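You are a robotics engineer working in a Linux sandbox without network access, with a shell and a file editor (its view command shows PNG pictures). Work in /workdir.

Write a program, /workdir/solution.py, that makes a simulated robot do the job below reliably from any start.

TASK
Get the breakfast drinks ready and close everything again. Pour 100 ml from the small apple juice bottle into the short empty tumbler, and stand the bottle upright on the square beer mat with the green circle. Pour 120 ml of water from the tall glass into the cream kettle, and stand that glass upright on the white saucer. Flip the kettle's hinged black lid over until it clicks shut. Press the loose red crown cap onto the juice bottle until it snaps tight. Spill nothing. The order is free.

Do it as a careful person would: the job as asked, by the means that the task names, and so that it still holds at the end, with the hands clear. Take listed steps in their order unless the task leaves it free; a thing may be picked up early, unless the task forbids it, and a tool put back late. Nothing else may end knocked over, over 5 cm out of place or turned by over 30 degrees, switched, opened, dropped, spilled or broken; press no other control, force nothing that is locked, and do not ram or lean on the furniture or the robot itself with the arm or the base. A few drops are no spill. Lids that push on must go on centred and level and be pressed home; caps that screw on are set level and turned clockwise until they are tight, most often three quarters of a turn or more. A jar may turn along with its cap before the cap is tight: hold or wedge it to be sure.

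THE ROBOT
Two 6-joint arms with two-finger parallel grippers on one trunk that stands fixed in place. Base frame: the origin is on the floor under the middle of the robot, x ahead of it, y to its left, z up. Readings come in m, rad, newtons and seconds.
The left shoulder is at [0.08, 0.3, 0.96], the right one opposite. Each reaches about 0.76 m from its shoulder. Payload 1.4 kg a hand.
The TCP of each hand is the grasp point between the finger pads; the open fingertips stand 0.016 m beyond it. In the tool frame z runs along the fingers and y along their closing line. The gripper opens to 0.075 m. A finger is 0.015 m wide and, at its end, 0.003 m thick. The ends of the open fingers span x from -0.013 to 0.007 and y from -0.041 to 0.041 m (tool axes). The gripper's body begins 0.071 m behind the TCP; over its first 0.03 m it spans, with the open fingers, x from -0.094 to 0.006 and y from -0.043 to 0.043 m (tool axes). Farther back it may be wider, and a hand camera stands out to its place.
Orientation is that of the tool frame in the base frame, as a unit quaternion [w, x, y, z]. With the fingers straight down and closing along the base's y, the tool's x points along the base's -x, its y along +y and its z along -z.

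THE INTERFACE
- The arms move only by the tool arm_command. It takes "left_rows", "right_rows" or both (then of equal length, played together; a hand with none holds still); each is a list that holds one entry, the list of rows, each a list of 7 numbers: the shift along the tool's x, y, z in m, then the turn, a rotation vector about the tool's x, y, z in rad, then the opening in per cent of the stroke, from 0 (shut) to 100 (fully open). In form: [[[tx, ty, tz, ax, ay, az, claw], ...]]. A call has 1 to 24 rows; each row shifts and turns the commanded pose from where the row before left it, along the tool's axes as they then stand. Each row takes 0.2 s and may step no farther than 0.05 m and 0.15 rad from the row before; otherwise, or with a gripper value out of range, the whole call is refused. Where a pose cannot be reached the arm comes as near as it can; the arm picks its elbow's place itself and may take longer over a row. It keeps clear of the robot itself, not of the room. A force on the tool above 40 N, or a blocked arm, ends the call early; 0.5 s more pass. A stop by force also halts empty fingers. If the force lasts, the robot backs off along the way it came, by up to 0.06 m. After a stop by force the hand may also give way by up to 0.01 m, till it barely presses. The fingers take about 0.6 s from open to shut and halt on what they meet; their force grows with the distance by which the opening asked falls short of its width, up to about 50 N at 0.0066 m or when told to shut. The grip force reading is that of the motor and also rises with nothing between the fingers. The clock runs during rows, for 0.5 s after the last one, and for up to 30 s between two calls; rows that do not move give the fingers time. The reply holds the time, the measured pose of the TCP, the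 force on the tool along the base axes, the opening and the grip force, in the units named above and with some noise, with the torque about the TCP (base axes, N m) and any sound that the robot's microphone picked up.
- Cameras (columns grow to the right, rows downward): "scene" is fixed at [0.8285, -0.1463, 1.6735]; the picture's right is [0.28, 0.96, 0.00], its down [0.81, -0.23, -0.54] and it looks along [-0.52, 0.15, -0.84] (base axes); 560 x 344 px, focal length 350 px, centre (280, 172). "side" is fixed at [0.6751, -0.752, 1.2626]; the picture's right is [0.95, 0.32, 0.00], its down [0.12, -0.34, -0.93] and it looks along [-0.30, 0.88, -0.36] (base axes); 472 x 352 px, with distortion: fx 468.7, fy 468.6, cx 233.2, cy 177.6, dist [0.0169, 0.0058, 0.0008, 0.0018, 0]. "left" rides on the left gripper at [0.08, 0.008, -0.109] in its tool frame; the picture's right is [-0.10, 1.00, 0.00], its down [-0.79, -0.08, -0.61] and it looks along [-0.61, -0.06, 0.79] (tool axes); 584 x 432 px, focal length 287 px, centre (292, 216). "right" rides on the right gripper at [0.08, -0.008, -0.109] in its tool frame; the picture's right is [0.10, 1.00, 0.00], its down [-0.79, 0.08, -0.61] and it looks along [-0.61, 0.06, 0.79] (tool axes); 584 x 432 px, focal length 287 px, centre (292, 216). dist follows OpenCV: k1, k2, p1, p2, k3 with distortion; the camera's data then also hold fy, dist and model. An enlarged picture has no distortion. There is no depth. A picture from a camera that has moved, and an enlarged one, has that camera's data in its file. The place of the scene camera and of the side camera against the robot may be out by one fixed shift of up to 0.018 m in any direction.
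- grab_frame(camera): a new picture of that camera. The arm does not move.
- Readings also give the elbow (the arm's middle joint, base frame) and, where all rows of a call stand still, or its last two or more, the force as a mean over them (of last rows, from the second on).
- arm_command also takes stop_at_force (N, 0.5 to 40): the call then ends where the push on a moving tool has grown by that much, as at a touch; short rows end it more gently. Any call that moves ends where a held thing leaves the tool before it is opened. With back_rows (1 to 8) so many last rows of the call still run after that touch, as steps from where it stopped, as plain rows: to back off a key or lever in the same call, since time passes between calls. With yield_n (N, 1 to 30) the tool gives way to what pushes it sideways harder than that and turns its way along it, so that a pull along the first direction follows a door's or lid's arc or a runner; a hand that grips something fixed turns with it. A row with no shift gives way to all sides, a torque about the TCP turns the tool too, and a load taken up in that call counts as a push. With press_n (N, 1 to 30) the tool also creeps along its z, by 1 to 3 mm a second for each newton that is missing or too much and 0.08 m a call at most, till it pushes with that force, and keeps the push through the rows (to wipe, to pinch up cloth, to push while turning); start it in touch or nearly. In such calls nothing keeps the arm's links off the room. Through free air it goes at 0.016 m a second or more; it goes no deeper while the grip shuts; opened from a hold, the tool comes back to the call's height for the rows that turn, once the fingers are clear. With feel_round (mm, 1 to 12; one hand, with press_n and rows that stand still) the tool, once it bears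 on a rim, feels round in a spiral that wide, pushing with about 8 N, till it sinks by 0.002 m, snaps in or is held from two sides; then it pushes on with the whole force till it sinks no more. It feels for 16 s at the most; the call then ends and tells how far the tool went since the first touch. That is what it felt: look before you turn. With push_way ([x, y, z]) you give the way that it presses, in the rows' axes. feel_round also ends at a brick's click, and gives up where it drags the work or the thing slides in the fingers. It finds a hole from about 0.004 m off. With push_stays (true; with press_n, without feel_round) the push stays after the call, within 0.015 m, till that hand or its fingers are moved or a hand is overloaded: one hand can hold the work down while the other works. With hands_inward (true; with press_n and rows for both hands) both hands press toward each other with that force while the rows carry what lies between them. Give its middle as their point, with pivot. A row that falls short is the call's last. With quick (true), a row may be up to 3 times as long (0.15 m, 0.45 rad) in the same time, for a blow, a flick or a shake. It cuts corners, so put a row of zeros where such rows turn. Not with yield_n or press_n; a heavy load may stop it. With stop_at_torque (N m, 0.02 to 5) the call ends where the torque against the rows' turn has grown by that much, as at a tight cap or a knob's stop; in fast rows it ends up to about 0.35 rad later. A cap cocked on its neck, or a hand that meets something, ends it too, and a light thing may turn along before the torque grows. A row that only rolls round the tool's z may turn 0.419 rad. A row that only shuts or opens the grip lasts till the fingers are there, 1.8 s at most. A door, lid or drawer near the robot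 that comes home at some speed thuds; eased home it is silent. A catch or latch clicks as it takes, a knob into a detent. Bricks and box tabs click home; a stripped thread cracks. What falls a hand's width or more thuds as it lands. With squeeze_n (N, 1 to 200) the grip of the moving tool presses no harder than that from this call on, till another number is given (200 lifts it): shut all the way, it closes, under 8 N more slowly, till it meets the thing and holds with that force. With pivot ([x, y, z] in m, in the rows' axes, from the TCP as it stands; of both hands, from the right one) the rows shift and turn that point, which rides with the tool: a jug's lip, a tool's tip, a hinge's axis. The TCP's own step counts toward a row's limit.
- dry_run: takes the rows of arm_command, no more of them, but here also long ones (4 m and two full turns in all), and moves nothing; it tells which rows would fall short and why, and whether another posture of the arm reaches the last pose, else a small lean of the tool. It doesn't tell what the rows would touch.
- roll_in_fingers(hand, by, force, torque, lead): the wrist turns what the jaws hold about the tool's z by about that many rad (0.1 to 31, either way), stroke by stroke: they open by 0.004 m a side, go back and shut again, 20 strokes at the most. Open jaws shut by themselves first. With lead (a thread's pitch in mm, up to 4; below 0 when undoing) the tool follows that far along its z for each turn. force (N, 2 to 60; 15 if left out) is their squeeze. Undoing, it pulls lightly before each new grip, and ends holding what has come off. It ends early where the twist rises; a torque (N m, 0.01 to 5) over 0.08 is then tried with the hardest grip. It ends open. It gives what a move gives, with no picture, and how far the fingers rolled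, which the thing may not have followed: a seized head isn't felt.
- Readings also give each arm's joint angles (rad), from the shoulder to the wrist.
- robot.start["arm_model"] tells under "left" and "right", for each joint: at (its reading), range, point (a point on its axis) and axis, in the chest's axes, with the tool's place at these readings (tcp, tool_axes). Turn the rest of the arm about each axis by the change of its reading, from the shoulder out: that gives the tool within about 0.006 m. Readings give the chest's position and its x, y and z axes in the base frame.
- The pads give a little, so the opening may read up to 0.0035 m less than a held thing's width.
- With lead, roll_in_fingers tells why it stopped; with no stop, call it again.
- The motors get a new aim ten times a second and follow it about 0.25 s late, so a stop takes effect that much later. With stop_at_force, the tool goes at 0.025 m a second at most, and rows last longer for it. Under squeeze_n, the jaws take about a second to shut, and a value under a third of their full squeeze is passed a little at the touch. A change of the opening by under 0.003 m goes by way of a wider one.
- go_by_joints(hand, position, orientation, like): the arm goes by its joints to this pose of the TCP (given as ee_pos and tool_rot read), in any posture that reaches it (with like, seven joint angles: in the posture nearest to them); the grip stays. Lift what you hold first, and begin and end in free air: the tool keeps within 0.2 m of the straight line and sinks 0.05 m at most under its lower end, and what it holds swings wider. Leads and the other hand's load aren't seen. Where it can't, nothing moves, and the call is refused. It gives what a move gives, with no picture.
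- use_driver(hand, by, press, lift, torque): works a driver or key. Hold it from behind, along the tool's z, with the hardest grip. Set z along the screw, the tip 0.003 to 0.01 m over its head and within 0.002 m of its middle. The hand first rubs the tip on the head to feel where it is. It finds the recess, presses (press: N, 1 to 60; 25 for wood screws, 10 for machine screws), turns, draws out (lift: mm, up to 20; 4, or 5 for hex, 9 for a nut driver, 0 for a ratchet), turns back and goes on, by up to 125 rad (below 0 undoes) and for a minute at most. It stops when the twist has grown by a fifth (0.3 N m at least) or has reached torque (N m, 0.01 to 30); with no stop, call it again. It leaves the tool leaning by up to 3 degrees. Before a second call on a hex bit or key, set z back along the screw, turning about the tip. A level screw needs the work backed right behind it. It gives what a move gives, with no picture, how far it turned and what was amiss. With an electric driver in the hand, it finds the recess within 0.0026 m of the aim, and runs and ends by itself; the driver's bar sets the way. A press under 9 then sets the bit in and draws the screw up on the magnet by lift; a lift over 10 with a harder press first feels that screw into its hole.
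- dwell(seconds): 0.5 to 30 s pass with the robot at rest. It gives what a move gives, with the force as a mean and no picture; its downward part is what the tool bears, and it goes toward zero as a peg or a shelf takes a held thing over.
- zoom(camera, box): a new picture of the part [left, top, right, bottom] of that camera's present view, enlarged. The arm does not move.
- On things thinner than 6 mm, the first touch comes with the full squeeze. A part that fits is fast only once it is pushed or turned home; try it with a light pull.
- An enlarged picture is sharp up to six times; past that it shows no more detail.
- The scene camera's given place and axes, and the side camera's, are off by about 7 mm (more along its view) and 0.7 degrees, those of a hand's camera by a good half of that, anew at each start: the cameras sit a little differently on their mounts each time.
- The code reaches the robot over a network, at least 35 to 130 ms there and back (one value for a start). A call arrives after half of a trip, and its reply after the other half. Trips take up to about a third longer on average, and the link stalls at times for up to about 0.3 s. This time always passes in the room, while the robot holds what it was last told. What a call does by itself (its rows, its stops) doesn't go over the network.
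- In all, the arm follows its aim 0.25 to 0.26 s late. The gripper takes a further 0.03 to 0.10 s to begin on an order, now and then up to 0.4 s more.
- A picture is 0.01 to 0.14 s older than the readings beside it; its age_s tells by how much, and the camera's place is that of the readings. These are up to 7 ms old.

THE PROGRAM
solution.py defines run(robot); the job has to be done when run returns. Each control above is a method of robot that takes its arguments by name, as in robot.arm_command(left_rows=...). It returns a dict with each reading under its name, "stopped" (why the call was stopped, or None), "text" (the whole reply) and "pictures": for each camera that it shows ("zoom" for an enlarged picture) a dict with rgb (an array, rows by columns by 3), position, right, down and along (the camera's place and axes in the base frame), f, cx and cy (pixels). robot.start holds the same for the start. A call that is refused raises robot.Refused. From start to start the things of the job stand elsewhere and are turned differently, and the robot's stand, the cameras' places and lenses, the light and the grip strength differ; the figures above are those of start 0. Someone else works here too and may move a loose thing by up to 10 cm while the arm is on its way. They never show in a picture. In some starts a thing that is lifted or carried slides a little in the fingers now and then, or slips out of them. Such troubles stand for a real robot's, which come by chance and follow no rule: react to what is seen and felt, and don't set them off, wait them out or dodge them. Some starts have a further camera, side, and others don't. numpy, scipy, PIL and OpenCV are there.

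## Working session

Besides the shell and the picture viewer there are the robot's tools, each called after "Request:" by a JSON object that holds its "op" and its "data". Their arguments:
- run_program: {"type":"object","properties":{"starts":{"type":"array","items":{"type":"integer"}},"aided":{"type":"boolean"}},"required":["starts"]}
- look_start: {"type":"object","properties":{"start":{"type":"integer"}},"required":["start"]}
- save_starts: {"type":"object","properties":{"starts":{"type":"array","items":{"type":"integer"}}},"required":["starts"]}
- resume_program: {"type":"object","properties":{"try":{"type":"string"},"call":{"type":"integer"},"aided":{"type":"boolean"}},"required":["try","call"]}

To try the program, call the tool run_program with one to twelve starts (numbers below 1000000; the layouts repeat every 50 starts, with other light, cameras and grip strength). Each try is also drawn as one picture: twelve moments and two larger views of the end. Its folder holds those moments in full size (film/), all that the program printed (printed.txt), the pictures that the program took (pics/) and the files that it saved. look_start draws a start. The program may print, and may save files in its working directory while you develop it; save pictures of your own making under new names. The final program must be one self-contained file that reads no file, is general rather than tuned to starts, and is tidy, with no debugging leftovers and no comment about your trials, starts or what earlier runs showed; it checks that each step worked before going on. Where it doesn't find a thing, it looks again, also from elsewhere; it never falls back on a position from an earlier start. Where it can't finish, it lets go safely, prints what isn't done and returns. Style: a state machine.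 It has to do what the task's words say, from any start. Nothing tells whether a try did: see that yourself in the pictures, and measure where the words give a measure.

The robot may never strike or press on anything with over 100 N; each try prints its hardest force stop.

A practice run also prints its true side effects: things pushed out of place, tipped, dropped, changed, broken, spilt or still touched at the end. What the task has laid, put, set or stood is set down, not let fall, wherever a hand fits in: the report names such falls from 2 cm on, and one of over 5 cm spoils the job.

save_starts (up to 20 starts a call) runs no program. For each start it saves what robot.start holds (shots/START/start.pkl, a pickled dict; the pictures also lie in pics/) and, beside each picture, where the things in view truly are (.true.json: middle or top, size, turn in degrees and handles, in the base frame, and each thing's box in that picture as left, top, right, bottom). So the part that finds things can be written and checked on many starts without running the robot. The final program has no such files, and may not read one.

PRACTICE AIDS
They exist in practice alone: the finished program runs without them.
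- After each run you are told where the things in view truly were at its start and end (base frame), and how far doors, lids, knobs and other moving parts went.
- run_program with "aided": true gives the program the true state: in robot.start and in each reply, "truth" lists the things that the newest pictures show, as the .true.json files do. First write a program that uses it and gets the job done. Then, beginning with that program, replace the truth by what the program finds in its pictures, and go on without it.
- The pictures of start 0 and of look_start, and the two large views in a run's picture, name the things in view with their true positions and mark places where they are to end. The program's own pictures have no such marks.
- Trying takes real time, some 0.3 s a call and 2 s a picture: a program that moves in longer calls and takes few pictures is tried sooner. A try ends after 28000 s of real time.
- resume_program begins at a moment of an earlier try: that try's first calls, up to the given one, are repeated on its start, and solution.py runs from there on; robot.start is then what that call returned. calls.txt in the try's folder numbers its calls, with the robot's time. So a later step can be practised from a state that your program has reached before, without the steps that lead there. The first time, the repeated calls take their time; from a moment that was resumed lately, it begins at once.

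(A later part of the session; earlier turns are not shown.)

```bash
cd /workdir && ls && wc -l src/*.py && cat tools/mk.sh && cat src/a_geometry.py src/b_things.py
```

```text
__pycache__
old
pics
runs
shots
solution.py
src
start0
tools
view
   182 src/a_geometry.py
   109 src/b_things.py
   311 src/c_planning.py
   178 src/d_arm.py
    64 src/dev.py
    52 src/devbase.py
   170 src/e_views.py
    44 src/exp1.py
    34 src/exp10.py
    34 src/exp11.py
    20 src/exp12.py
    25 src/exp13.py
    26 src/exp14.py
    24 src/exp2.py
    15 src/exp3.py
    45 src/exp4.py
    65 src/exp5.py
    11 src/exp6.py
    32 src/exp7.py
    21 src/exp8.py
    43 src/exp9.py
    60 src/exp_arm.py
   142 src/f_finding.py
   234 src/g_table.py
   499 src/h_job.py
    60 src/kin.py
    15 src/ref.py
  2515 total
#!/bin/bash
/workdir/tools/build.sh a_geometry.py b_things.py c_planning.py d_arm.py e_views.py f_finding.py g_table.py dev.py h_job.py "$@"
import re
from collections import Counter
from dataclasses import dataclass
from functools import partial

import cv2
import numpy as np
from scipy.spatial.transform import Rotation

# ---------------------------------------------------------------------------------------------------------------
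# Poses are 4 x 4 matrices in the base frame; most helpers also take stacks of them.
# ---------------------------------------------------------------------------------------------------------------

UP = np.array([0.0, 0.0, 1.0])
TABLE_Z = 0.746
rad = np.radians


def unit(v):
    v = np.asarray(v, float)
    return v / np.maximum(np.linalg.norm(v, axis=-1, keepdims=True), 1e-12)


def heading(angle):
    angle = np.asarray(angle, float)
    return np.stack([np.cos(angle), np.sin(angle), np.zeros_like(angle)], -1)


def bearing(v):
    return np.arctan2(v[..., 1], v[..., 0])


def wrap(angle):
    return (angle + np.pi) % (2 * np.pi) - np.pi


def rot(vector):
    vector = np.asarray(vector, float)
    return Rotation.from_rotvec(vector.reshape(-1, 3)).as_matrix().reshape(vector.shape + (3,))


def rotvec(matrix):
    return Rotation.from_matrix(matrix.reshape(-1, 3, 3)).as_rotvec().reshape(matrix.shape[:-1])


def rot_about(axis, angle):
    """Rotation about the coordinate axis 0, 1 or 2."""
    angle = np.asarray(angle, float)
    out = np.zeros(angle.shape + (3, 3))
    i, j = (axis + 1) % 3, (axis + 2) % 3
    out[..., axis, axis] = 1
    out[..., i, i] = out[..., j, j] = np.cos(angle)
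    out[..., j, i] = np.sin(angle)
    out[..., i, j] = -np.sin(angle)
    return out


def pose(place=(0, 0, 0), axes=np.eye(3)):
    place = np.asarray(place, float)
    out = np.zeros(np.broadcast_shapes(place.shape[:-1], axes.shape[:-2]) + (4, 4))
    out[..., :3, :3], out[..., :3, 3], out[..., 3, 3] = axes, place, 1
    return out


def shifted(frame, by):
    return pose(frame[..., :3, 3] + by, frame[..., :3, :3])


def apply(frame, points):
    """Points (n, 3) given in a frame, or in each of a stack of frames, in the parent's axes."""
    return np.asarray(points, float) @ np.swapaxes(frame[..., :3, :3], -1, -2) + frame[..., None, :3, 3]


def tool_axes(yaw, pitch, roll=0.0):
    """Tool axes with the fingers pointing along yaw and by pitch below the horizon."""
    return rot_about(2, yaw) @ rot_about(1, np.asarray(pitch) + np.pi / 2) @ rot_about(2, roll)


def gap_between(a, b):
    """Distance and angle between poses."""
    cosine = ((a[..., :3, :3] * b[..., :3, :3]).sum((-1, -2)) - 1) / 2
    return np.linalg.norm(a[..., :3, 3] - b[..., :3, 3], axis=-1), np.arccos(np.clip(cosine, -1, 1))


def blend(a, b, share):
    share = np.asarray(share, float)[..., None]
    turn = rotvec(np.swapaxes(a[..., :3, :3], -1, -2) @ b[..., :3, :3])
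    return pose(a[..., :3, 3] + share * (b[..., :3, 3] - a[..., :3, 3]), a[..., :3, :3] @ rot(share * turn))


def densify(path, step=0.02, turn=0.12):
    out = [np.asarray(path[:1])]
    for a, b in zip(path[:-1], path[1:]):
        distance, angle = gap_between(a, b)
        count = max(1, int(np.ceil(max(distance / step, angle / turn))))
        out.append(blend(a, b, np.arange(1, count + 1) / count))
    return np.concatenate(out)


# ---------------------------------------------------------------------------------------------------------------
# The arms. Angles: base yaw, shoulder, elbow, wrist pitch, wrist yaw, roll, with the same signs for both arms.
# ---------------------------------------------------------------------------------------------------------------

SIDE = {"left": 1.0, "right": -1.0}
UPPER_ARM, FOREARM, FOREARM_BEND, WRIST_LINK = 0.264, 0.2522, 0.2402, 0.074
WRIST_TO_TCP = np.array([0.044, 0.0, 0.1663])
JOINT_LOW = np.array([-1.9, -1.536, 0.035, -1.536, -1.536, -2.06])
JOINT_HIGH = np.array([1.9, 2.06, 3.05, 1.536, 1.536, 2.06])
STROKE = 0.075
NO_BALLS = np.zeros((0, 4))
FINGER_END = 0.016
FINGER_BALLS = np.array([[-0.002, 0.001, 0.008, 0.009], [-0.006, 0.003, -0.008, 0.012], [-0.010, 0.006, -0.028, 0.017],
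                         [-0.010, 0.011, -0.055, 0.019], [-0.040, 0.010, -0.056, 0.018], [-0.076, 0.009, -0.069, 0.019]])
BODY_BALLS = np.array([[x, y, -0.085, 0.018] for x in (-0.011, -0.044, -0.077) for y in (-0.028, 0.0, 0.028)]
                      + [[-0.044, 0, z, 0.033] for z in (-0.115, -0.145, -0.175)]
                      + [[x, 0, -0.123, 0.011] for x in (0.0, 0.02, 0.04, 0.06)] + [[0.083, 0, -0.121, 0.022]])
ROUGH_HAND = np.array([[0, 0, -0.03, 0.06], [-0.04, 0, -0.1, 0.07], [0.07, 0, -0.12, 0.04]])
WRIST_BALLS = np.array([[-0.066, 0, 0.07, 0.046], [-0.03, 0, 0.03, 0.036], [0, 0, 0, 0.046]])


class Chain:
    """The links of one arm. offsets: by how much each joint truly stands beyond its motor's angle."""

    def __init__(self, hand, offsets=np.zeros(6), shift=np.zeros(3)):
        self.base, self.offsets = np.array([0.06, 0.3 * SIDE[hand], 0.96]) + shift, offsets

    def solve(self, tool):
        """Motor angles for tool poses, and the slack (rad) to the nearest limit, below zero where out of reach."""
        axes = tool[..., :3, :3]
        wrist = tool[..., :3, 3] - axes @ WRIST_TO_TCP - self.base
        yaw, radius = bearing(wrist), np.hypot(wrist[..., 0], wrist[..., 1])
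        local = rot_about(2, -yaw) @ axes
        sideways = np.arcsin(np.clip(local[..., 1, 2], -1, 1))
        pitch = np.pi / 2 + np.arctan2(-local[..., 2, 2], local[..., 0, 2])
        pitch = np.where(pitch < -0.5, pitch + 2 * np.pi, pitch)
        out, up = radius - 0.02 - WRIST_LINK * np.sin(pitch), wrist[..., 2] - WRIST_LINK * np.cos(pitch)
        cosine = (out ** 2 + up ** 2 - UPPER_ARM ** 2 - FOREARM ** 2) / (2 * UPPER_ARM * FOREARM)
        bend = np.arccos(np.clip(cosine, -1, 1))
        shoulder = np.arctan2(out, up) - np.arctan2(FOREARM * np.sin(bend), UPPER_ARM + FOREARM * np.cos(bend))
        elbow = bend + FOREARM_BEND
        roll = bearing((rot_about(0, sideways) @ rot_about(1, -pitch) @ local)[..., :, 0])
        joints = np.stack([yaw, shoulder, elbow, pitch - shoulder - elbow, sideways, roll], -1) - self.offsets
        slack = np.minimum(joints - JOINT_LOW, JOINT_HIGH - joints).min(-1)
        return joints, np.minimum.reduce([slack, (0.97 - cosine) * 2, (radius - 0.07) * 5, 1.4 - np.abs(sideways)])

    def joints(self, tool):
        return self.solve(tool)[0]

    def links(self, joints):
        """Shoulder and elbow places, the frame of the wrist link, and the tool pose."""
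        joints = joints + self.offsets
        plane = rot_about(2, joints[..., 0])
        upper, fore, pitch = np.moveaxis(np.cumsum(joints[..., 1:4], -1), -1, 0)
        shoulder = self.base + 0.02 * plane[..., 0]
        elbow = shoulder + UPPER_ARM * (plane @ rot_about(1, upper))[..., 2]
        wrist = pose(elbow + FOREARM * (plane @ rot_about(1, fore - FOREARM_BEND))[..., 2], plane @ rot_about(1, pitch))
        axes = wrist[..., :3, :3] @ rot_about(0, -joints[..., 4]) @ rot_about(2, joints[..., 5])
        tcp = wrist[..., :3, 3] + WRIST_LINK * wrist[..., :3, 2] + axes @ WRIST_TO_TCP
        return shoulder, elbow, wrist, pose(tcp, axes)

    def tool(self, joints):
        return self.links(joints)[3]

    def lever_arms(self, joints, point):
        """How fast a point on the tool rises with each joint."""
        nudged = joints[..., None, :] + 1e-4 * np.vstack([np.zeros(6), np.eye(6)])
        heights = apply(self.tool(nudged), [point])[..., 0, 2]
        return (heights[..., 1:] - heights[..., :1]) / 1e-4

    def balls(self, joints, on_tool):
        """Centres and radii of the balls that cover what rides on the tool, the wrist, the forearm and the elbow."""
        _, elbow, wrist, tool = self.links(joints)
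        shares = np.linspace(0, 0.8, 5)[:, None]
        forearm = elbow[..., None, :] * (1 - shares) + wrist[..., None, :3, 3] * shares
        centres = np.concatenate([apply(tool, on_tool[:, :3]), apply(wrist, WRIST_BALLS[:, :3]), forearm], -2)
        return centres, np.concatenate([on_tool[:, 3], WRIST_BALLS[:, 3], np.full(len(shares), 0.052)])


def hand_balls(width=STROKE):
    """Balls (x, y, z, radius) in the tool frame that cover the hand; the fingers come first, from their tips on."""
    finger = FINGER_BALLS + [0, width / 2, 0, 0]
    return np.vstack([np.stack([finger, finger * [1, -1, 1, 1]], 1).reshape(-1, 4), BODY_BALLS])


# ---------------------------------------------------------------------------------------------------------------
# The things on the table. Profiles are rows of (height, radius); a thing's place is the middle of its foot.
# ---------------------------------------------------------------------------------------------------------------

WEIR = 0.59


def segment(radius, cut):
    """The area of a circle beyond a line at this distance from its middle."""
    cut = np.clip(cut / radius, -1, 1)
    return radius ** 2 * (np.arccos(cut) - cut * np.sqrt(1 - cut ** 2))


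class Vessel:
    """A body of revolution that holds liquid."""

    def __init__(self, outer, inner):
        self.outer, self.inner = np.array(outer), np.array(inner)
        self.height, self.mouth = self.outer[-1]
        self.radius = self.outer[:, 1].max()
        self.levels = np.linspace(self.inner[0, 0], self.height, 150)
        self.bores = np.interp(self.levels, *self.inner.T)
        self.slice_ml = 1e6 * (self.levels[1] - self.levels[0])

    def outer_radius(self, height):
        return np.interp(height, *self.outer.T)

    def bore(self, height):
        return np.interp(height, *self.inner.T)

    def volume(self, level):
        """Millilitres in the upright vessel when filled to this height above its foot."""
        areas = np.pi * self.bores ** 2
        return np.interp(level, self.levels, (np.cumsum(areas) - areas / 2 - areas[0] / 2) * self.slice_ml)

    def poured(self, volume, tilts, seconds):
        """The millilitres that have run over the lip, as over a weir, after each of these tilts has lasted so long."""
        heads, mouth, out = np.linspace(0, 0.05, 26), self.bores[-1], [0.0]
        flows = 1e6 * WEIR * segment(mouth, mouth - heads) * np.sqrt(9.81 * heads)
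        for tilt in tilts:
            cuts = mouth - (self.height - self.levels) / np.tan(tilt) - heads[:, None] / np.sin(tilt)
            head = np.interp(volume - out[-1], segment(self.bores, cuts).sum(1) * self.slice_ml, heads)
            out.append(out[-1] + seconds * np.interp(np.sqrt(head), np.sqrt(heads), flows ** 0.25) ** 4)
        return np.array(out[1:])

    def balls(self):
        """Balls (x, y, z, radius) that cover the vessel: along its axis and round its foot and mouth."""
        heights = np.linspace(0.028, self.height - self.mouth, 6)
        core = np.column_stack([0 * heights, 0 * heights, heights, self.outer_radius(heights)])
        ring = heading(np.arange(8) * np.pi / 4)
        edges = [np.column_stack([ring * (r - 0.006) + UP * h, np.full(8, 0.007)])
                 for h, r in ((0.006, self.outer[1, 1]), (self.height - 0.006, self.mouth))]
        return np.vstack([core] + edges)


VESSELS = {
    "bottle": Vessel([(0, 0.025), (0.004, 0.0278), (0.097, 0.0278), (0.12, 0.0235), (0.14, 0.0178), (0.158, 0.013),
                      (0.19, 0.0125)],
                     [(0.006, 0.0252), (0.097, 0.0252), (0.12, 0.021), (0.14, 0.0152), (0.158, 0.0104), (0.19, 0.0098)]),
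    "glass": Vessel([(0, 0.0275), (0.002, 0.0286), (0.15, 0.0304)], [(0.0135, 0.0265), (0.15, 0.0282)]),
    "tumbler": Vessel([(0, 0.0337), (0.002, 0.0349), (0.088, 0.0392)], [(0.015, 0.033), (0.088, 0.0367)]),
    "kettle": Vessel([(0, 0.076), (0.016, 0.078), (0.196, 0.06)], [(0.02, 0.075), (0.196, 0.057)]),
}
GRIP_WIDTHS = {"bottle": 0.0554, "glass": 0.059, "cap": 0.0285}
EMPTY_WEIGHTS = {"bottle": 2.35, "glass": 2.8}
SEAT_HEIGHTS = {"mat": 0.002, "saucer": 0.006}
MAT_HEIGHT, MAT_CIRCLE = 0.003, 0.036
SAUCER_RADIUS, SAUCER_HEIGHT = 0.06, 0.014
CAP_RADIUS, CAP_HEIGHT = 0.0148, 0.008
LID_OPEN, LID_RADIUS, LID_MIDDLE, LID_TOP, LID_THICKNESS = rad(82), 0.056, 0.0575, 0.006, 0.012
LID_BEHIND = rad(112)
LID_HINGE = np.array([0.0615, 0.0, 0.199])
LID_KNOB = np.array([-0.0745, 0.0, 0.02])
HANDLE, HANDLE_RADIUS = np.array([[0.075, 0, 0.18], [0.12, 0, 0.174], [0.126, 0, 0.058], [0.085, 0, 0.046]]), 0.0105
SWITCH = 0.111 * heading(rad(-60)) + 0.022 * UP


def lid_frame(kettle, angle):
    """Frame at the hinge, z out of the lid's top, the lid along -x. The kettle's own x points to its handle."""
    return kettle @ pose(LID_HINGE, rot_about(1, angle))


def posts_of(name, frame, lid_angle):
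    """Upright rounded cylinders (x, y, radius, bottom, top, padding) that cover a thing."""
    x, y, z = frame[:3, 3]
    if name == "bottle":
        steps = [(0.028, 0.11), (0.025, 0.128), (0.021, 0.145), (0.016, 0.194)]
    elif name == "kettle":
        steps = [(0.078, 0.06), (0.073, 0.12), (0.067, 0.16), (0.063, 0.196)]
    elif name in VESSELS:
        steps = [(VESSELS[name].radius, VESSELS[name].height)]
    else:
        steps = {"saucer": [(SAUCER_RADIUS, SAUCER_HEIGHT)], "cap": [(CAP_RADIUS, CAP_HEIGHT)], "mat": []}[name]
    posts = [[x, y, radius, z, z + top, 0] for radius, top in steps]
    if name == "kettle":
        parts = apply(frame, [[0.125, 0, 0], [0.1, 0, 0], [0.078, 0, 0], [-0.06, 0, 0], SWITCH])
        spans = [(0.014, 0.04, 0.19), (0.014, 0.03, 0.197), (0.014, 0.03, 0.197), (0.019, 0.16, 0.196), (0.022, 0, 0.035)]
        posts += [[p[0], p[1], radius, z + low, z + top, 0] for p, (radius, low, top) in zip(parts, spans)]
        if lid_angle is not None:
            posts += lid_posts(frame, lid_angle)
    return posts


def lid_posts(kettle, angle):
    ring = np.vstack([0.046 * heading(np.arange(14) * np.pi / 7), 0.022 * heading(np.arange(6) * np.pi / 3)])
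    points = apply(lid_frame(kettle, angle), np.vstack([ring - [LID_MIDDLE, 0, 0], LID_KNOB]))
    return [[x, y, 0, z, z, 0.011] for x, y, z in points]
```

```bash
cd /workdir && cat src/c_planning.py
```

```text
# ---------------------------------------------------------------------------------------------------------------
# Planning: every choice of a pose or a path is the one with the most room to things, robot and joint limits.
# ---------------------------------------------------------------------------------------------------------------

AMPLE, TIGHT, LEAST_MERIT = 0.035, 0.006, -0.02
GRIP_DEPTH = 0.005
APPROACH = 0.085
HOVER = 0.06
DROOP = 0.045
THROW = 0.18
CLUTTER_HEIGHT = 0.15
ROBOT_POSTS = [[-0.05, 0, 0.035, 0, 2, 0], [0.06, 0.3, 0.05, 0, 0.99, 0], [0.06, -0.3, 0.05, 0, 0.99, 0]]
GRIPS = {"bottle": [(15, 0.084), (21, 0.082), (27, 0.084), (32, 0.088)],
         "glass": [(20, 0.08), (27, 0.08), (10, 0.11), (15, 0.095), (25, 0.095), (35, 0.1), (45, 0.11)]}
CAP_PITCHES = rad([0, 12, 20])
CAP_OPENING = 0.05


def balls_in_hand(name, grip):
    """The balls of a vessel in the tool frame; grip is the vessel's pose in that frame."""
    balls = VESSELS[name].balls()
    return np.column_stack([apply(grip, balls[:, :3]), balls[:, 3]])


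def post_distance(centres, radii, posts):
    posts = np.asarray(posts, np.float32)
    centres = centres.astype(np.float32)[..., None, :]
    out = np.hypot(centres[..., 0] - posts[:, 0], centres[..., 1] - posts[:, 1]) - posts[:, 2]
    over = np.maximum(posts[:, 3] - centres[..., 2], centres[..., 2] - posts[:, 4])
    distance = np.hypot(np.maximum(out, 0), np.maximum(over, 0)) + np.minimum(np.maximum(out, over), 0) - posts[:, 5]
    return (distance.min(-1) - radii).min(-1)


class Space:
    """What one arm has to keep clear of. The table beyond x = far counts as cluttered."""

    def __init__(self, chain, posts, far):
        self.chain, self.posts, self.far = chain, ROBOT_POSTS + posts, far

    def room(self, tools, balls, load=NO_BALLS, resting=False, reaching_down=0):
        """Least distance for each tool pose. A resting load and the first few balls may touch the table."""
        joints, slack = self.chain.solve(tools.reshape(-1, 4, 4))
        room = np.minimum(slack * 0.2, 0.1)
        on_tool = np.vstack([balls, load])
        reachable = np.flatnonzero(slack > 0)
        for part in np.array_split(reachable, len(reachable) // 300 + 1):
            centres, radii = self.chain.balls(joints[part], on_tool)
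            x, y, z = np.moveaxis(centres, -1, 0)
            floor = z - TABLE_Z
            floor[:, :reaching_down] = 1
            if resting:
                floor[:, len(balls):len(on_tool)] = 1
            crossbar = np.hypot(np.maximum(x - 0.15, 0), np.maximum(z - 0.865, 0))
            clutter = np.maximum(np.minimum(self.far - x, 0.65 - np.abs(y)), z - TABLE_Z - CLUTTER_HEIGHT)
            fixed = (np.minimum.reduce([floor + 0.008, crossbar, clutter + 0.01]) - radii).min(-1)
            shoulder, elbow, _, _ = self.chain.links(joints[part])
            along = unit(elbow - shoulder)[:, None]
            offset = centres[:, :len(on_tool)] - shoulder[:, None]
            offset -= along * np.clip((offset * along).sum(-1, keepdims=True), 0, UPPER_ARM)
            own = (np.linalg.norm(offset, axis=-1) - on_tool[:, 3]).min(-1) - 0.045
            room[part] = np.minimum.reduce([room[part], fixed, own, post_distance(centres, radii, self.posts)])
        return room.reshape(tools.shape[:-2])

    def route(self, start, goal, balls, load=NO_BALLS):
        """The poses of a short, free path, or None. With a load the tool goes straight and turns about the vertical."""
        rng, level = np.random.default_rng(0), len(load) > 0
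        ends = self.room(np.array([start, goal]), balls, load)

        def poses_of(corners):
            if level:
                return densify(corners, 0.015, 0.1)
            joints = self.chain.joints(np.array(corners))
            counts = (np.abs(np.diff(joints, axis=0)) @ [30, 30, 25, 15, 12, 8]).astype(int) + 2
            return self.chain.tool(np.vstack([np.linspace(a, b, n) for a, b, n in zip(joints, joints[1:], counts)]))

        def shortfall(poses):
            wanted = np.full(len(poses), 0.03)
            for end, room in zip((start, goal), ends):
                distance, angle = gap_between(poses, end)
                wanted = np.minimum(wanted, room - 0.003 + 0.15 * (distance + 0.1 * angle))
            if np.abs(np.diff(self.chain.joints(poses), axis=0)).max(initial=0) > 0.6:
                return 1.0
            return (wanted - self.room(poses, balls, load)).max()

        def raised(frame, height):
            return shifted(frame, UP * max(0, height - frame[2, 3]))

        heights = max(start[2, 3], goal[2, 3]) + np.array([0, 0.04, 0.08, 0.13, 0.19])
        paths = [[start, goal]] + [[start, raised(start, h), raised(goal, h), goal] for h in heights]
        middles = blend(start, goal, rng.uniform(0.1, 0.9, 800))
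        turns = rng.normal(0, 0.45, (800, 3)) * (UP if level else 1)
        middles = pose(middles[:, :3, 3] + rng.normal([-0.03, 0, 0.06], [0.1, 0.1, 0.07], (800, 3)),
                       rot(turns) @ middles[:, :3, :3])
        for middle in middles[self.room(middles, balls, load) > 0.03][:90]:
            first, last = (raised(end, min(middle[2, 3], end[2, 3] + rng.uniform(-0.1, 0.25))) for end in (start, goal))
            paths.append([start, first, middle, last, goal])
        paths.sort(key=lambda path: np.dot([1, 0.1], np.sum(gap_between(np.array(path[:-1]), np.array(path[1:])), 1)))
        best, least = None, 0.018
        for poses in (poses_of(path) for path in paths if self.chain.solve(np.array(path[1:-1] or [goal]))[1].min() > 0):
            lack = shortfall(poses)
            if lack <= 0:
                return poses
            if lack < least:
                best, least = poses, lack
        return best


def worth(room):
    """What a clearance is worth: no more once it is ample, and much less once it is tight."""
    return np.minimum(room, AMPLE) + 3 * np.minimum(room - TIGHT, 0)


def search(merit_of, low, high, count):
    """The best parameters between two bounds, by sampling and narrowing in; also their merit."""
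    rng = np.random.default_rng(0)
    low, high = np.array(low, float), np.array(high, float)
    samples = rng.uniform(low, high, (count, len(low)))
    for spread in (0.08, 0.04, 0.02):
        best = samples[np.argsort(-merit_of(samples))[:12]]
        samples = np.vstack([best, np.repeat(best, 20, 0) + rng.normal(0, spread, (240, len(low))) * (high - low)])
        samples = np.clip(samples, low, high)
    merits = merit_of(samples)
    return samples[merits.argmax()], merits.max()


def side_grip(pitch, height):
    """A vessel's pose in the tool frame when it is gripped from the side at this height."""
    axes = tool_axes(0, pitch)
    return np.linalg.inv(pose(UP * height + GRIP_DEPTH * axes[:, 2], axes))


def top_grip(pitch):
    """The cap's pose in the tool frame when it is gripped from above, with the fingertips on the table."""
    return pose([-0.003, 0, FINGER_END - 0.0015], rot_about(1, np.pi + pitch))


def standing_tools(place, grip, yaws):
    """Tool poses that hold a thing upright at a place."""
    return pose(place, rot_about(2, yaws)) @ np.linalg.inv(grip)


def plan_stand(space, name, place, grip):
    """The best tool pose at a standing vessel, the shift to where the open hand is clear of it, and the merit."""
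    vessel = VESSELS[name]
    yaws, slopes = (grid.ravel() for grid in np.meshgrid(rad(np.arange(-130, 131, 5.0)), [0.3, 0.8, 1.6, 4.0]))
    tools = standing_tools(place, grip, yaws)
    over_top = place[2] + vessel.height + 0.045 - tools[:, 2, 3]
    aways = (UP * slopes[:, None] - heading(yaws)) * np.minimum(APPROACH, over_top / slopes)[:, None]
    outward = shifted(tools[:, None], np.linspace(0, 1, 5)[:, None] * aways[:, None])
    upward = shifted(tools[:, None], np.array([0, HOVER / 2, HOVER])[:, None] * UP)
    room = np.minimum.reduce([
        space.room(outward, hand_balls()).min(1),
        space.room(upward, hand_balls(2 * vessel.radius), balls_in_hand(name, grip), resting=True).min(1),
        post_distance(apply(outward, BODY_BALLS[:, :3]), BODY_BALLS[:, 3], posts_of(name, pose(place), None)).min(1) + 0.012])
    merit = worth(room) - 0.003 * np.abs(space.chain.joints(tools)[:, 4]) - 0.001 * np.abs(slopes - 0.8)
    best = merit.argmax()
    return tools[best], aways[best], merit[best]


def plan_cap(space, place, grip):
    """The best tool pose that holds the cap level at a place; also its merit."""
    tools = standing_tools(place, grip, rad(np.arange(-180, 180, 5.0)))
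    room = space.room(shifted(tools[:, None], np.array([0, 0.025, 0.05])[:, None] * UP), hand_balls(CAP_OPENING), reaching_down=6)
    merit = np.minimum(room.min(1), AMPLE) - 0.003 * np.abs(space.chain.joints(tools)[:, 5])
    return tools[merit.argmax()], merit.max()


def plan_capping(table):
    """The merit, the hand and the grip that serve best to take the cap and set it on; upright fingers are preferred."""
    mouth, options = table.place("bottle") + VESSELS["bottle"].height * UP, []
    for hand in SIDE:
        for pitch in CAP_PITCHES:
            grip = top_grip(pitch)
            merit = min(plan_cap(table.space(hand, ["cap"]), table.place("cap"), grip)[1],
                        plan_cap(table.space(hand, ["cap", "bottle"]), mouth, grip)[1])
            options.append((merit - 0.05 * pitch, (merit, hand, grip)))
    return max(options, key=lambda option: option[0])[1]


class Pour:
    """Poses of a vessel that tilts toward a receiver, with its lip over the receiver once it is ready to flow.

    way: the direction of the tilt; turn: the hand's yaw from it; gap: the lip's height over the rim; short, aside:
    its place from where the stream would hit the middle; unwind: how far the hand yaws back as the vessel comes upright.
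    """

    LOWERING = rad(12)

    def __init__(self, drink, place, choice, merit=None):
        self.drink, self.place, self.choice, self.merit = drink, place, choice, merit
        self.vessel, self.receiver = VESSELS[drink.vessel], VESSELS[drink.receiver]
        self.way, self.turn, self.gap, self.short, self.aside, self.unwind = np.moveaxis(choice, -1, 0)

    def vessel_pose(self, tilt):
        toward, across, ready = heading(self.way), heading(self.way + np.pi / 2), self.drink.ready_tilt

        def axes_at(angle, spin):
            return rot(across * np.asarray(angle)[..., None]) @ rot_about(2, self.way + self.turn + spin)

        flowing = np.maximum(tilt, ready)
        lip = self.vessel.mouth * heading(-self.turn) + self.vessel.height * UP
        over = self.receiver.height + self.gap + 0.03 * np.maximum(1 / np.tan(flowing), 0)
        short = self.short + THROW * np.sqrt(2 * self.gap / 9.81)
        aim = self.place - short[..., None] * toward + self.aside[..., None] * across + over[..., None] * UP
        foot = aim - (axes_at(flowing, 0) @ lip[..., None])[..., 0]
        lift = np.asarray(np.interp(tilt, [0, ready - self.LOWERING, ready], [0.05, 0.025, 0]))
        return pose(foot + lift[..., None] * UP, axes_at(tilt, self.unwind * np.clip(1 - tilt / ready, 0, 1)))


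def plan_pour(space, drink, place, grip, former=None):
    """The best way to pour from a held vessel into the receiver at a place, or the former way while that is as good."""
    ready, most = drink.ready_tilt, drink.most_tilt
    tilts = np.array([0, ready - Pour.LOWERING, 0, ready / 3, 2 * ready / 3, ready, (ready + most) / 2, most])
    drooping = np.arange(len(tilts)) < 2
    balls, load = hand_balls(2 * VESSELS[drink.vessel].radius), balls_in_hand(drink.vessel, grip)
    leeway = VESSELS[drink.receiver].bores[-1] / 5

    def merit_of(choices):
        tools = Pour(drink, place, choices[:, None]).vessel_pose(tilts) @ np.linalg.inv(grip)
        joints, slack = space.chain.solve(tools[:, 2:])
        good = (slack.min(1) > 0) & (np.abs(np.diff(joints, axis=1)).max((1, 2)) < 1.2)
        room = np.full(len(choices), -0.2)
        room[good] = (space.room(shifted(tools[good], -DROOP * drooping[:, None] * UP), balls, load) + 0.02 * drooping).min(1)
        _, turn, gap, short, aside, unwind = choices.T
        return (worth(np.minimum(room, 0.024)) + 0.015 - 0.12 * (gap - 0.02) - 0.15 * np.hypot(short, aside)
                - 0.025 * np.abs(np.cos(turn)) - 0.003 * np.abs(joints[:, -1, 4]) - 0.003 * np.abs(unwind))

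    if former and merit_of(former.choice[None])[0] > min(former.merit - 0.002, 0.015):
        return Pour(drink, place, former.choice, former.merit)
    return Pour(drink, place, *search(merit_of, [-np.pi, rad(-130), 0.015, -leeway / 2, -leeway, -0.8],
                                      [np.pi, rad(130), 0.18, leeway / 2, leeway, 0.8], 4000))


def plan_transfer(table, drink):
    """The merit, the hand and the side grip that serve best to take, pour and set down a vessel."""
    name, options = drink.vessel, []
    for hand in SIDE:
        free, at_stand = table.space(hand, [name]), table.space(hand, [name, drink.stand])
        for pitch, height in GRIPS[name]:
            grip = side_grip(rad(pitch), height)
            ends = [plan_stand(free, name, table.place(name), grip)[2], plan_stand(at_stand, name, table.seat(drink.stand), grip)[2]]
            options.append((ends, hand, grip, free))
    best = (-np.inf, None, None)
    for ends, hand, grip, free in sorted(options, key=lambda option: -min(option[0])):
        if 0.8 * min(ends) + 0.2 * AMPLE > best[0] + 0.002:
            merits = ends + [plan_pour(free, drink, table.place(drink.receiver), grip).merit]
            best = max(best, (0.8 * min(merits) + 0.2 * np.mean(merits), hand, grip), key=lambda option: option[0])
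    return best


def lid_stroke(kettle, choice, angles):
    """Tool poses whose shut fingertips lie on the lid's top at these angles.

    choice: the touched spot (from the hinge, to the side), the tool's yaw and pitch at first and at last, its roll.
    """
    reach, aside, yaw, pitch, last_yaw, last_pitch, roll = np.moveaxis(choice, -1, 0)
    done = np.clip(1 - angles / LID_OPEN, 0, 1)
    axes = tool_axes(yaw + done * (last_yaw - yaw), pitch + done * (last_pitch - pitch), roll)
    lid, spot = lid_frame(kettle, angles), np.stack([-reach, aside, 0 * reach + LID_TOP + 0.004], -1)
    return lid @ pose(spot, np.swapaxes(lid[..., :3, :3], -1, -2) @ axes) @ pose([0.003, 0, 0.004 - FINGER_END])


def plan_lid(space, kettle):
    """The best stroke that folds the lid shut, in a space without the lid; also its merit."""
    angles = np.r_[LID_BEHIND, np.linspace(LID_OPEN, 0, 5)]
    to_lid = np.linalg.inv(lid_frame(kettle, np.minimum(angles, LID_OPEN)))
    balls = hand_balls(0)[4:]
    lid = [[-LID_MIDDLE, 0, LID_RADIUS, LID_TOP - LID_THICKNESS, LID_TOP, 0], [*LID_KNOB[:2], 0.013, 0, 0.028, 0]]

    def merit_of(choices):
        tools = lid_stroke(kettle, choices[:, None], angles)
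        joints, slack = space.chain.solve(tools)
        good = (slack.min(1) > 0) & (np.abs(np.diff(joints, axis=1)).max((1, 2)) < 0.7)
        room = np.full(len(choices), -0.2)
        from_lid = post_distance(apply(to_lid @ tools[good], balls[:, :3]), balls[:, 3], lid)
        room[good] = np.minimum(space.room(tools[good], balls) + 0.01, from_lid + 0.012).min(1)
        reach, aside, yaw, pitch, last_yaw, last_pitch, roll = choices.T
        on_lid = np.minimum(LID_RADIUS - np.hypot(reach - LID_MIDDLE, aside), np.hypot(reach + LID_KNOB[0], aside) - 0.008)
        return (np.minimum(room, AMPLE) + 2 * np.minimum(on_lid - 0.018, 0) + 0.2 * reach + 0.006 * np.sin(last_pitch)
                - 0.004 * (np.abs(last_yaw - yaw) + np.abs(last_pitch - pitch)) - 0.001 * np.abs(roll))

    return search(merit_of, [0.055, -0.036, -1.9, -0.1, -1.9, 0.3, -1.9], [0.095, 0.036, 1.9, 1.5, 1.9, 1.5, 1.9], 5000)


def plan_lookout(space, camera, balls, points, blockers, former):
    """A tool pose from which the hand's camera sees the points well and otherwise than from the former places."""
    middle = points.mean(0)

    def cameras_of(choices):
        way, rise, distance, roll = choices.T
        axes = tool_axes(way, rise, roll)
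        return pose(middle - distance[:, None] * axes[..., 2], axes @ rot_about(0, -0.35))

    def merit_of(choices):
        cameras = cameras_of(choices)
        room = space.room(cameras @ np.linalg.inv(camera), balls)
        eyes = cameras[room > 0, :3, 3]
        rays, to_balls = points - eyes[:, None], blockers[:, :3] - eyes[:, None]
        ahead = unit(rays) @ np.swapaxes(to_balls, 1, 2)
        crossed = (to_balls ** 2).sum(-1)[:, None] - ahead ** 2 < blockers[:, 3] ** 2
        hidden = np.ones(len(choices))
        hidden[room > 0] = (crossed & (ahead > 0) & (ahead < np.linalg.norm(rays, axis=-1)[..., None])).any(-1).mean(-1)
        way, rise, distance, roll = choices.T
        glare = np.clip(np.cos(way) * np.cos(rise) - 0.35, 0, 1)
        repeated = sum(np.exp(-np.linalg.norm(cameras[:, :3, 3] - place, axis=-1) / 0.15) for place in former)
        return 60 * np.minimum(room - AMPLE, 0) - 2 * hidden - glare - repeated - 0.7 * np.abs(rise - 0.8) - 0.5 * distance

    choice, merit = search(merit_of, [-np.pi, 0.45, 0.25, -np.pi], [np.pi, 1.35, 0.75, np.pi], 8000)
    return cameras_of(choice[None])[0] @ np.linalg.inv(camera), merit
```

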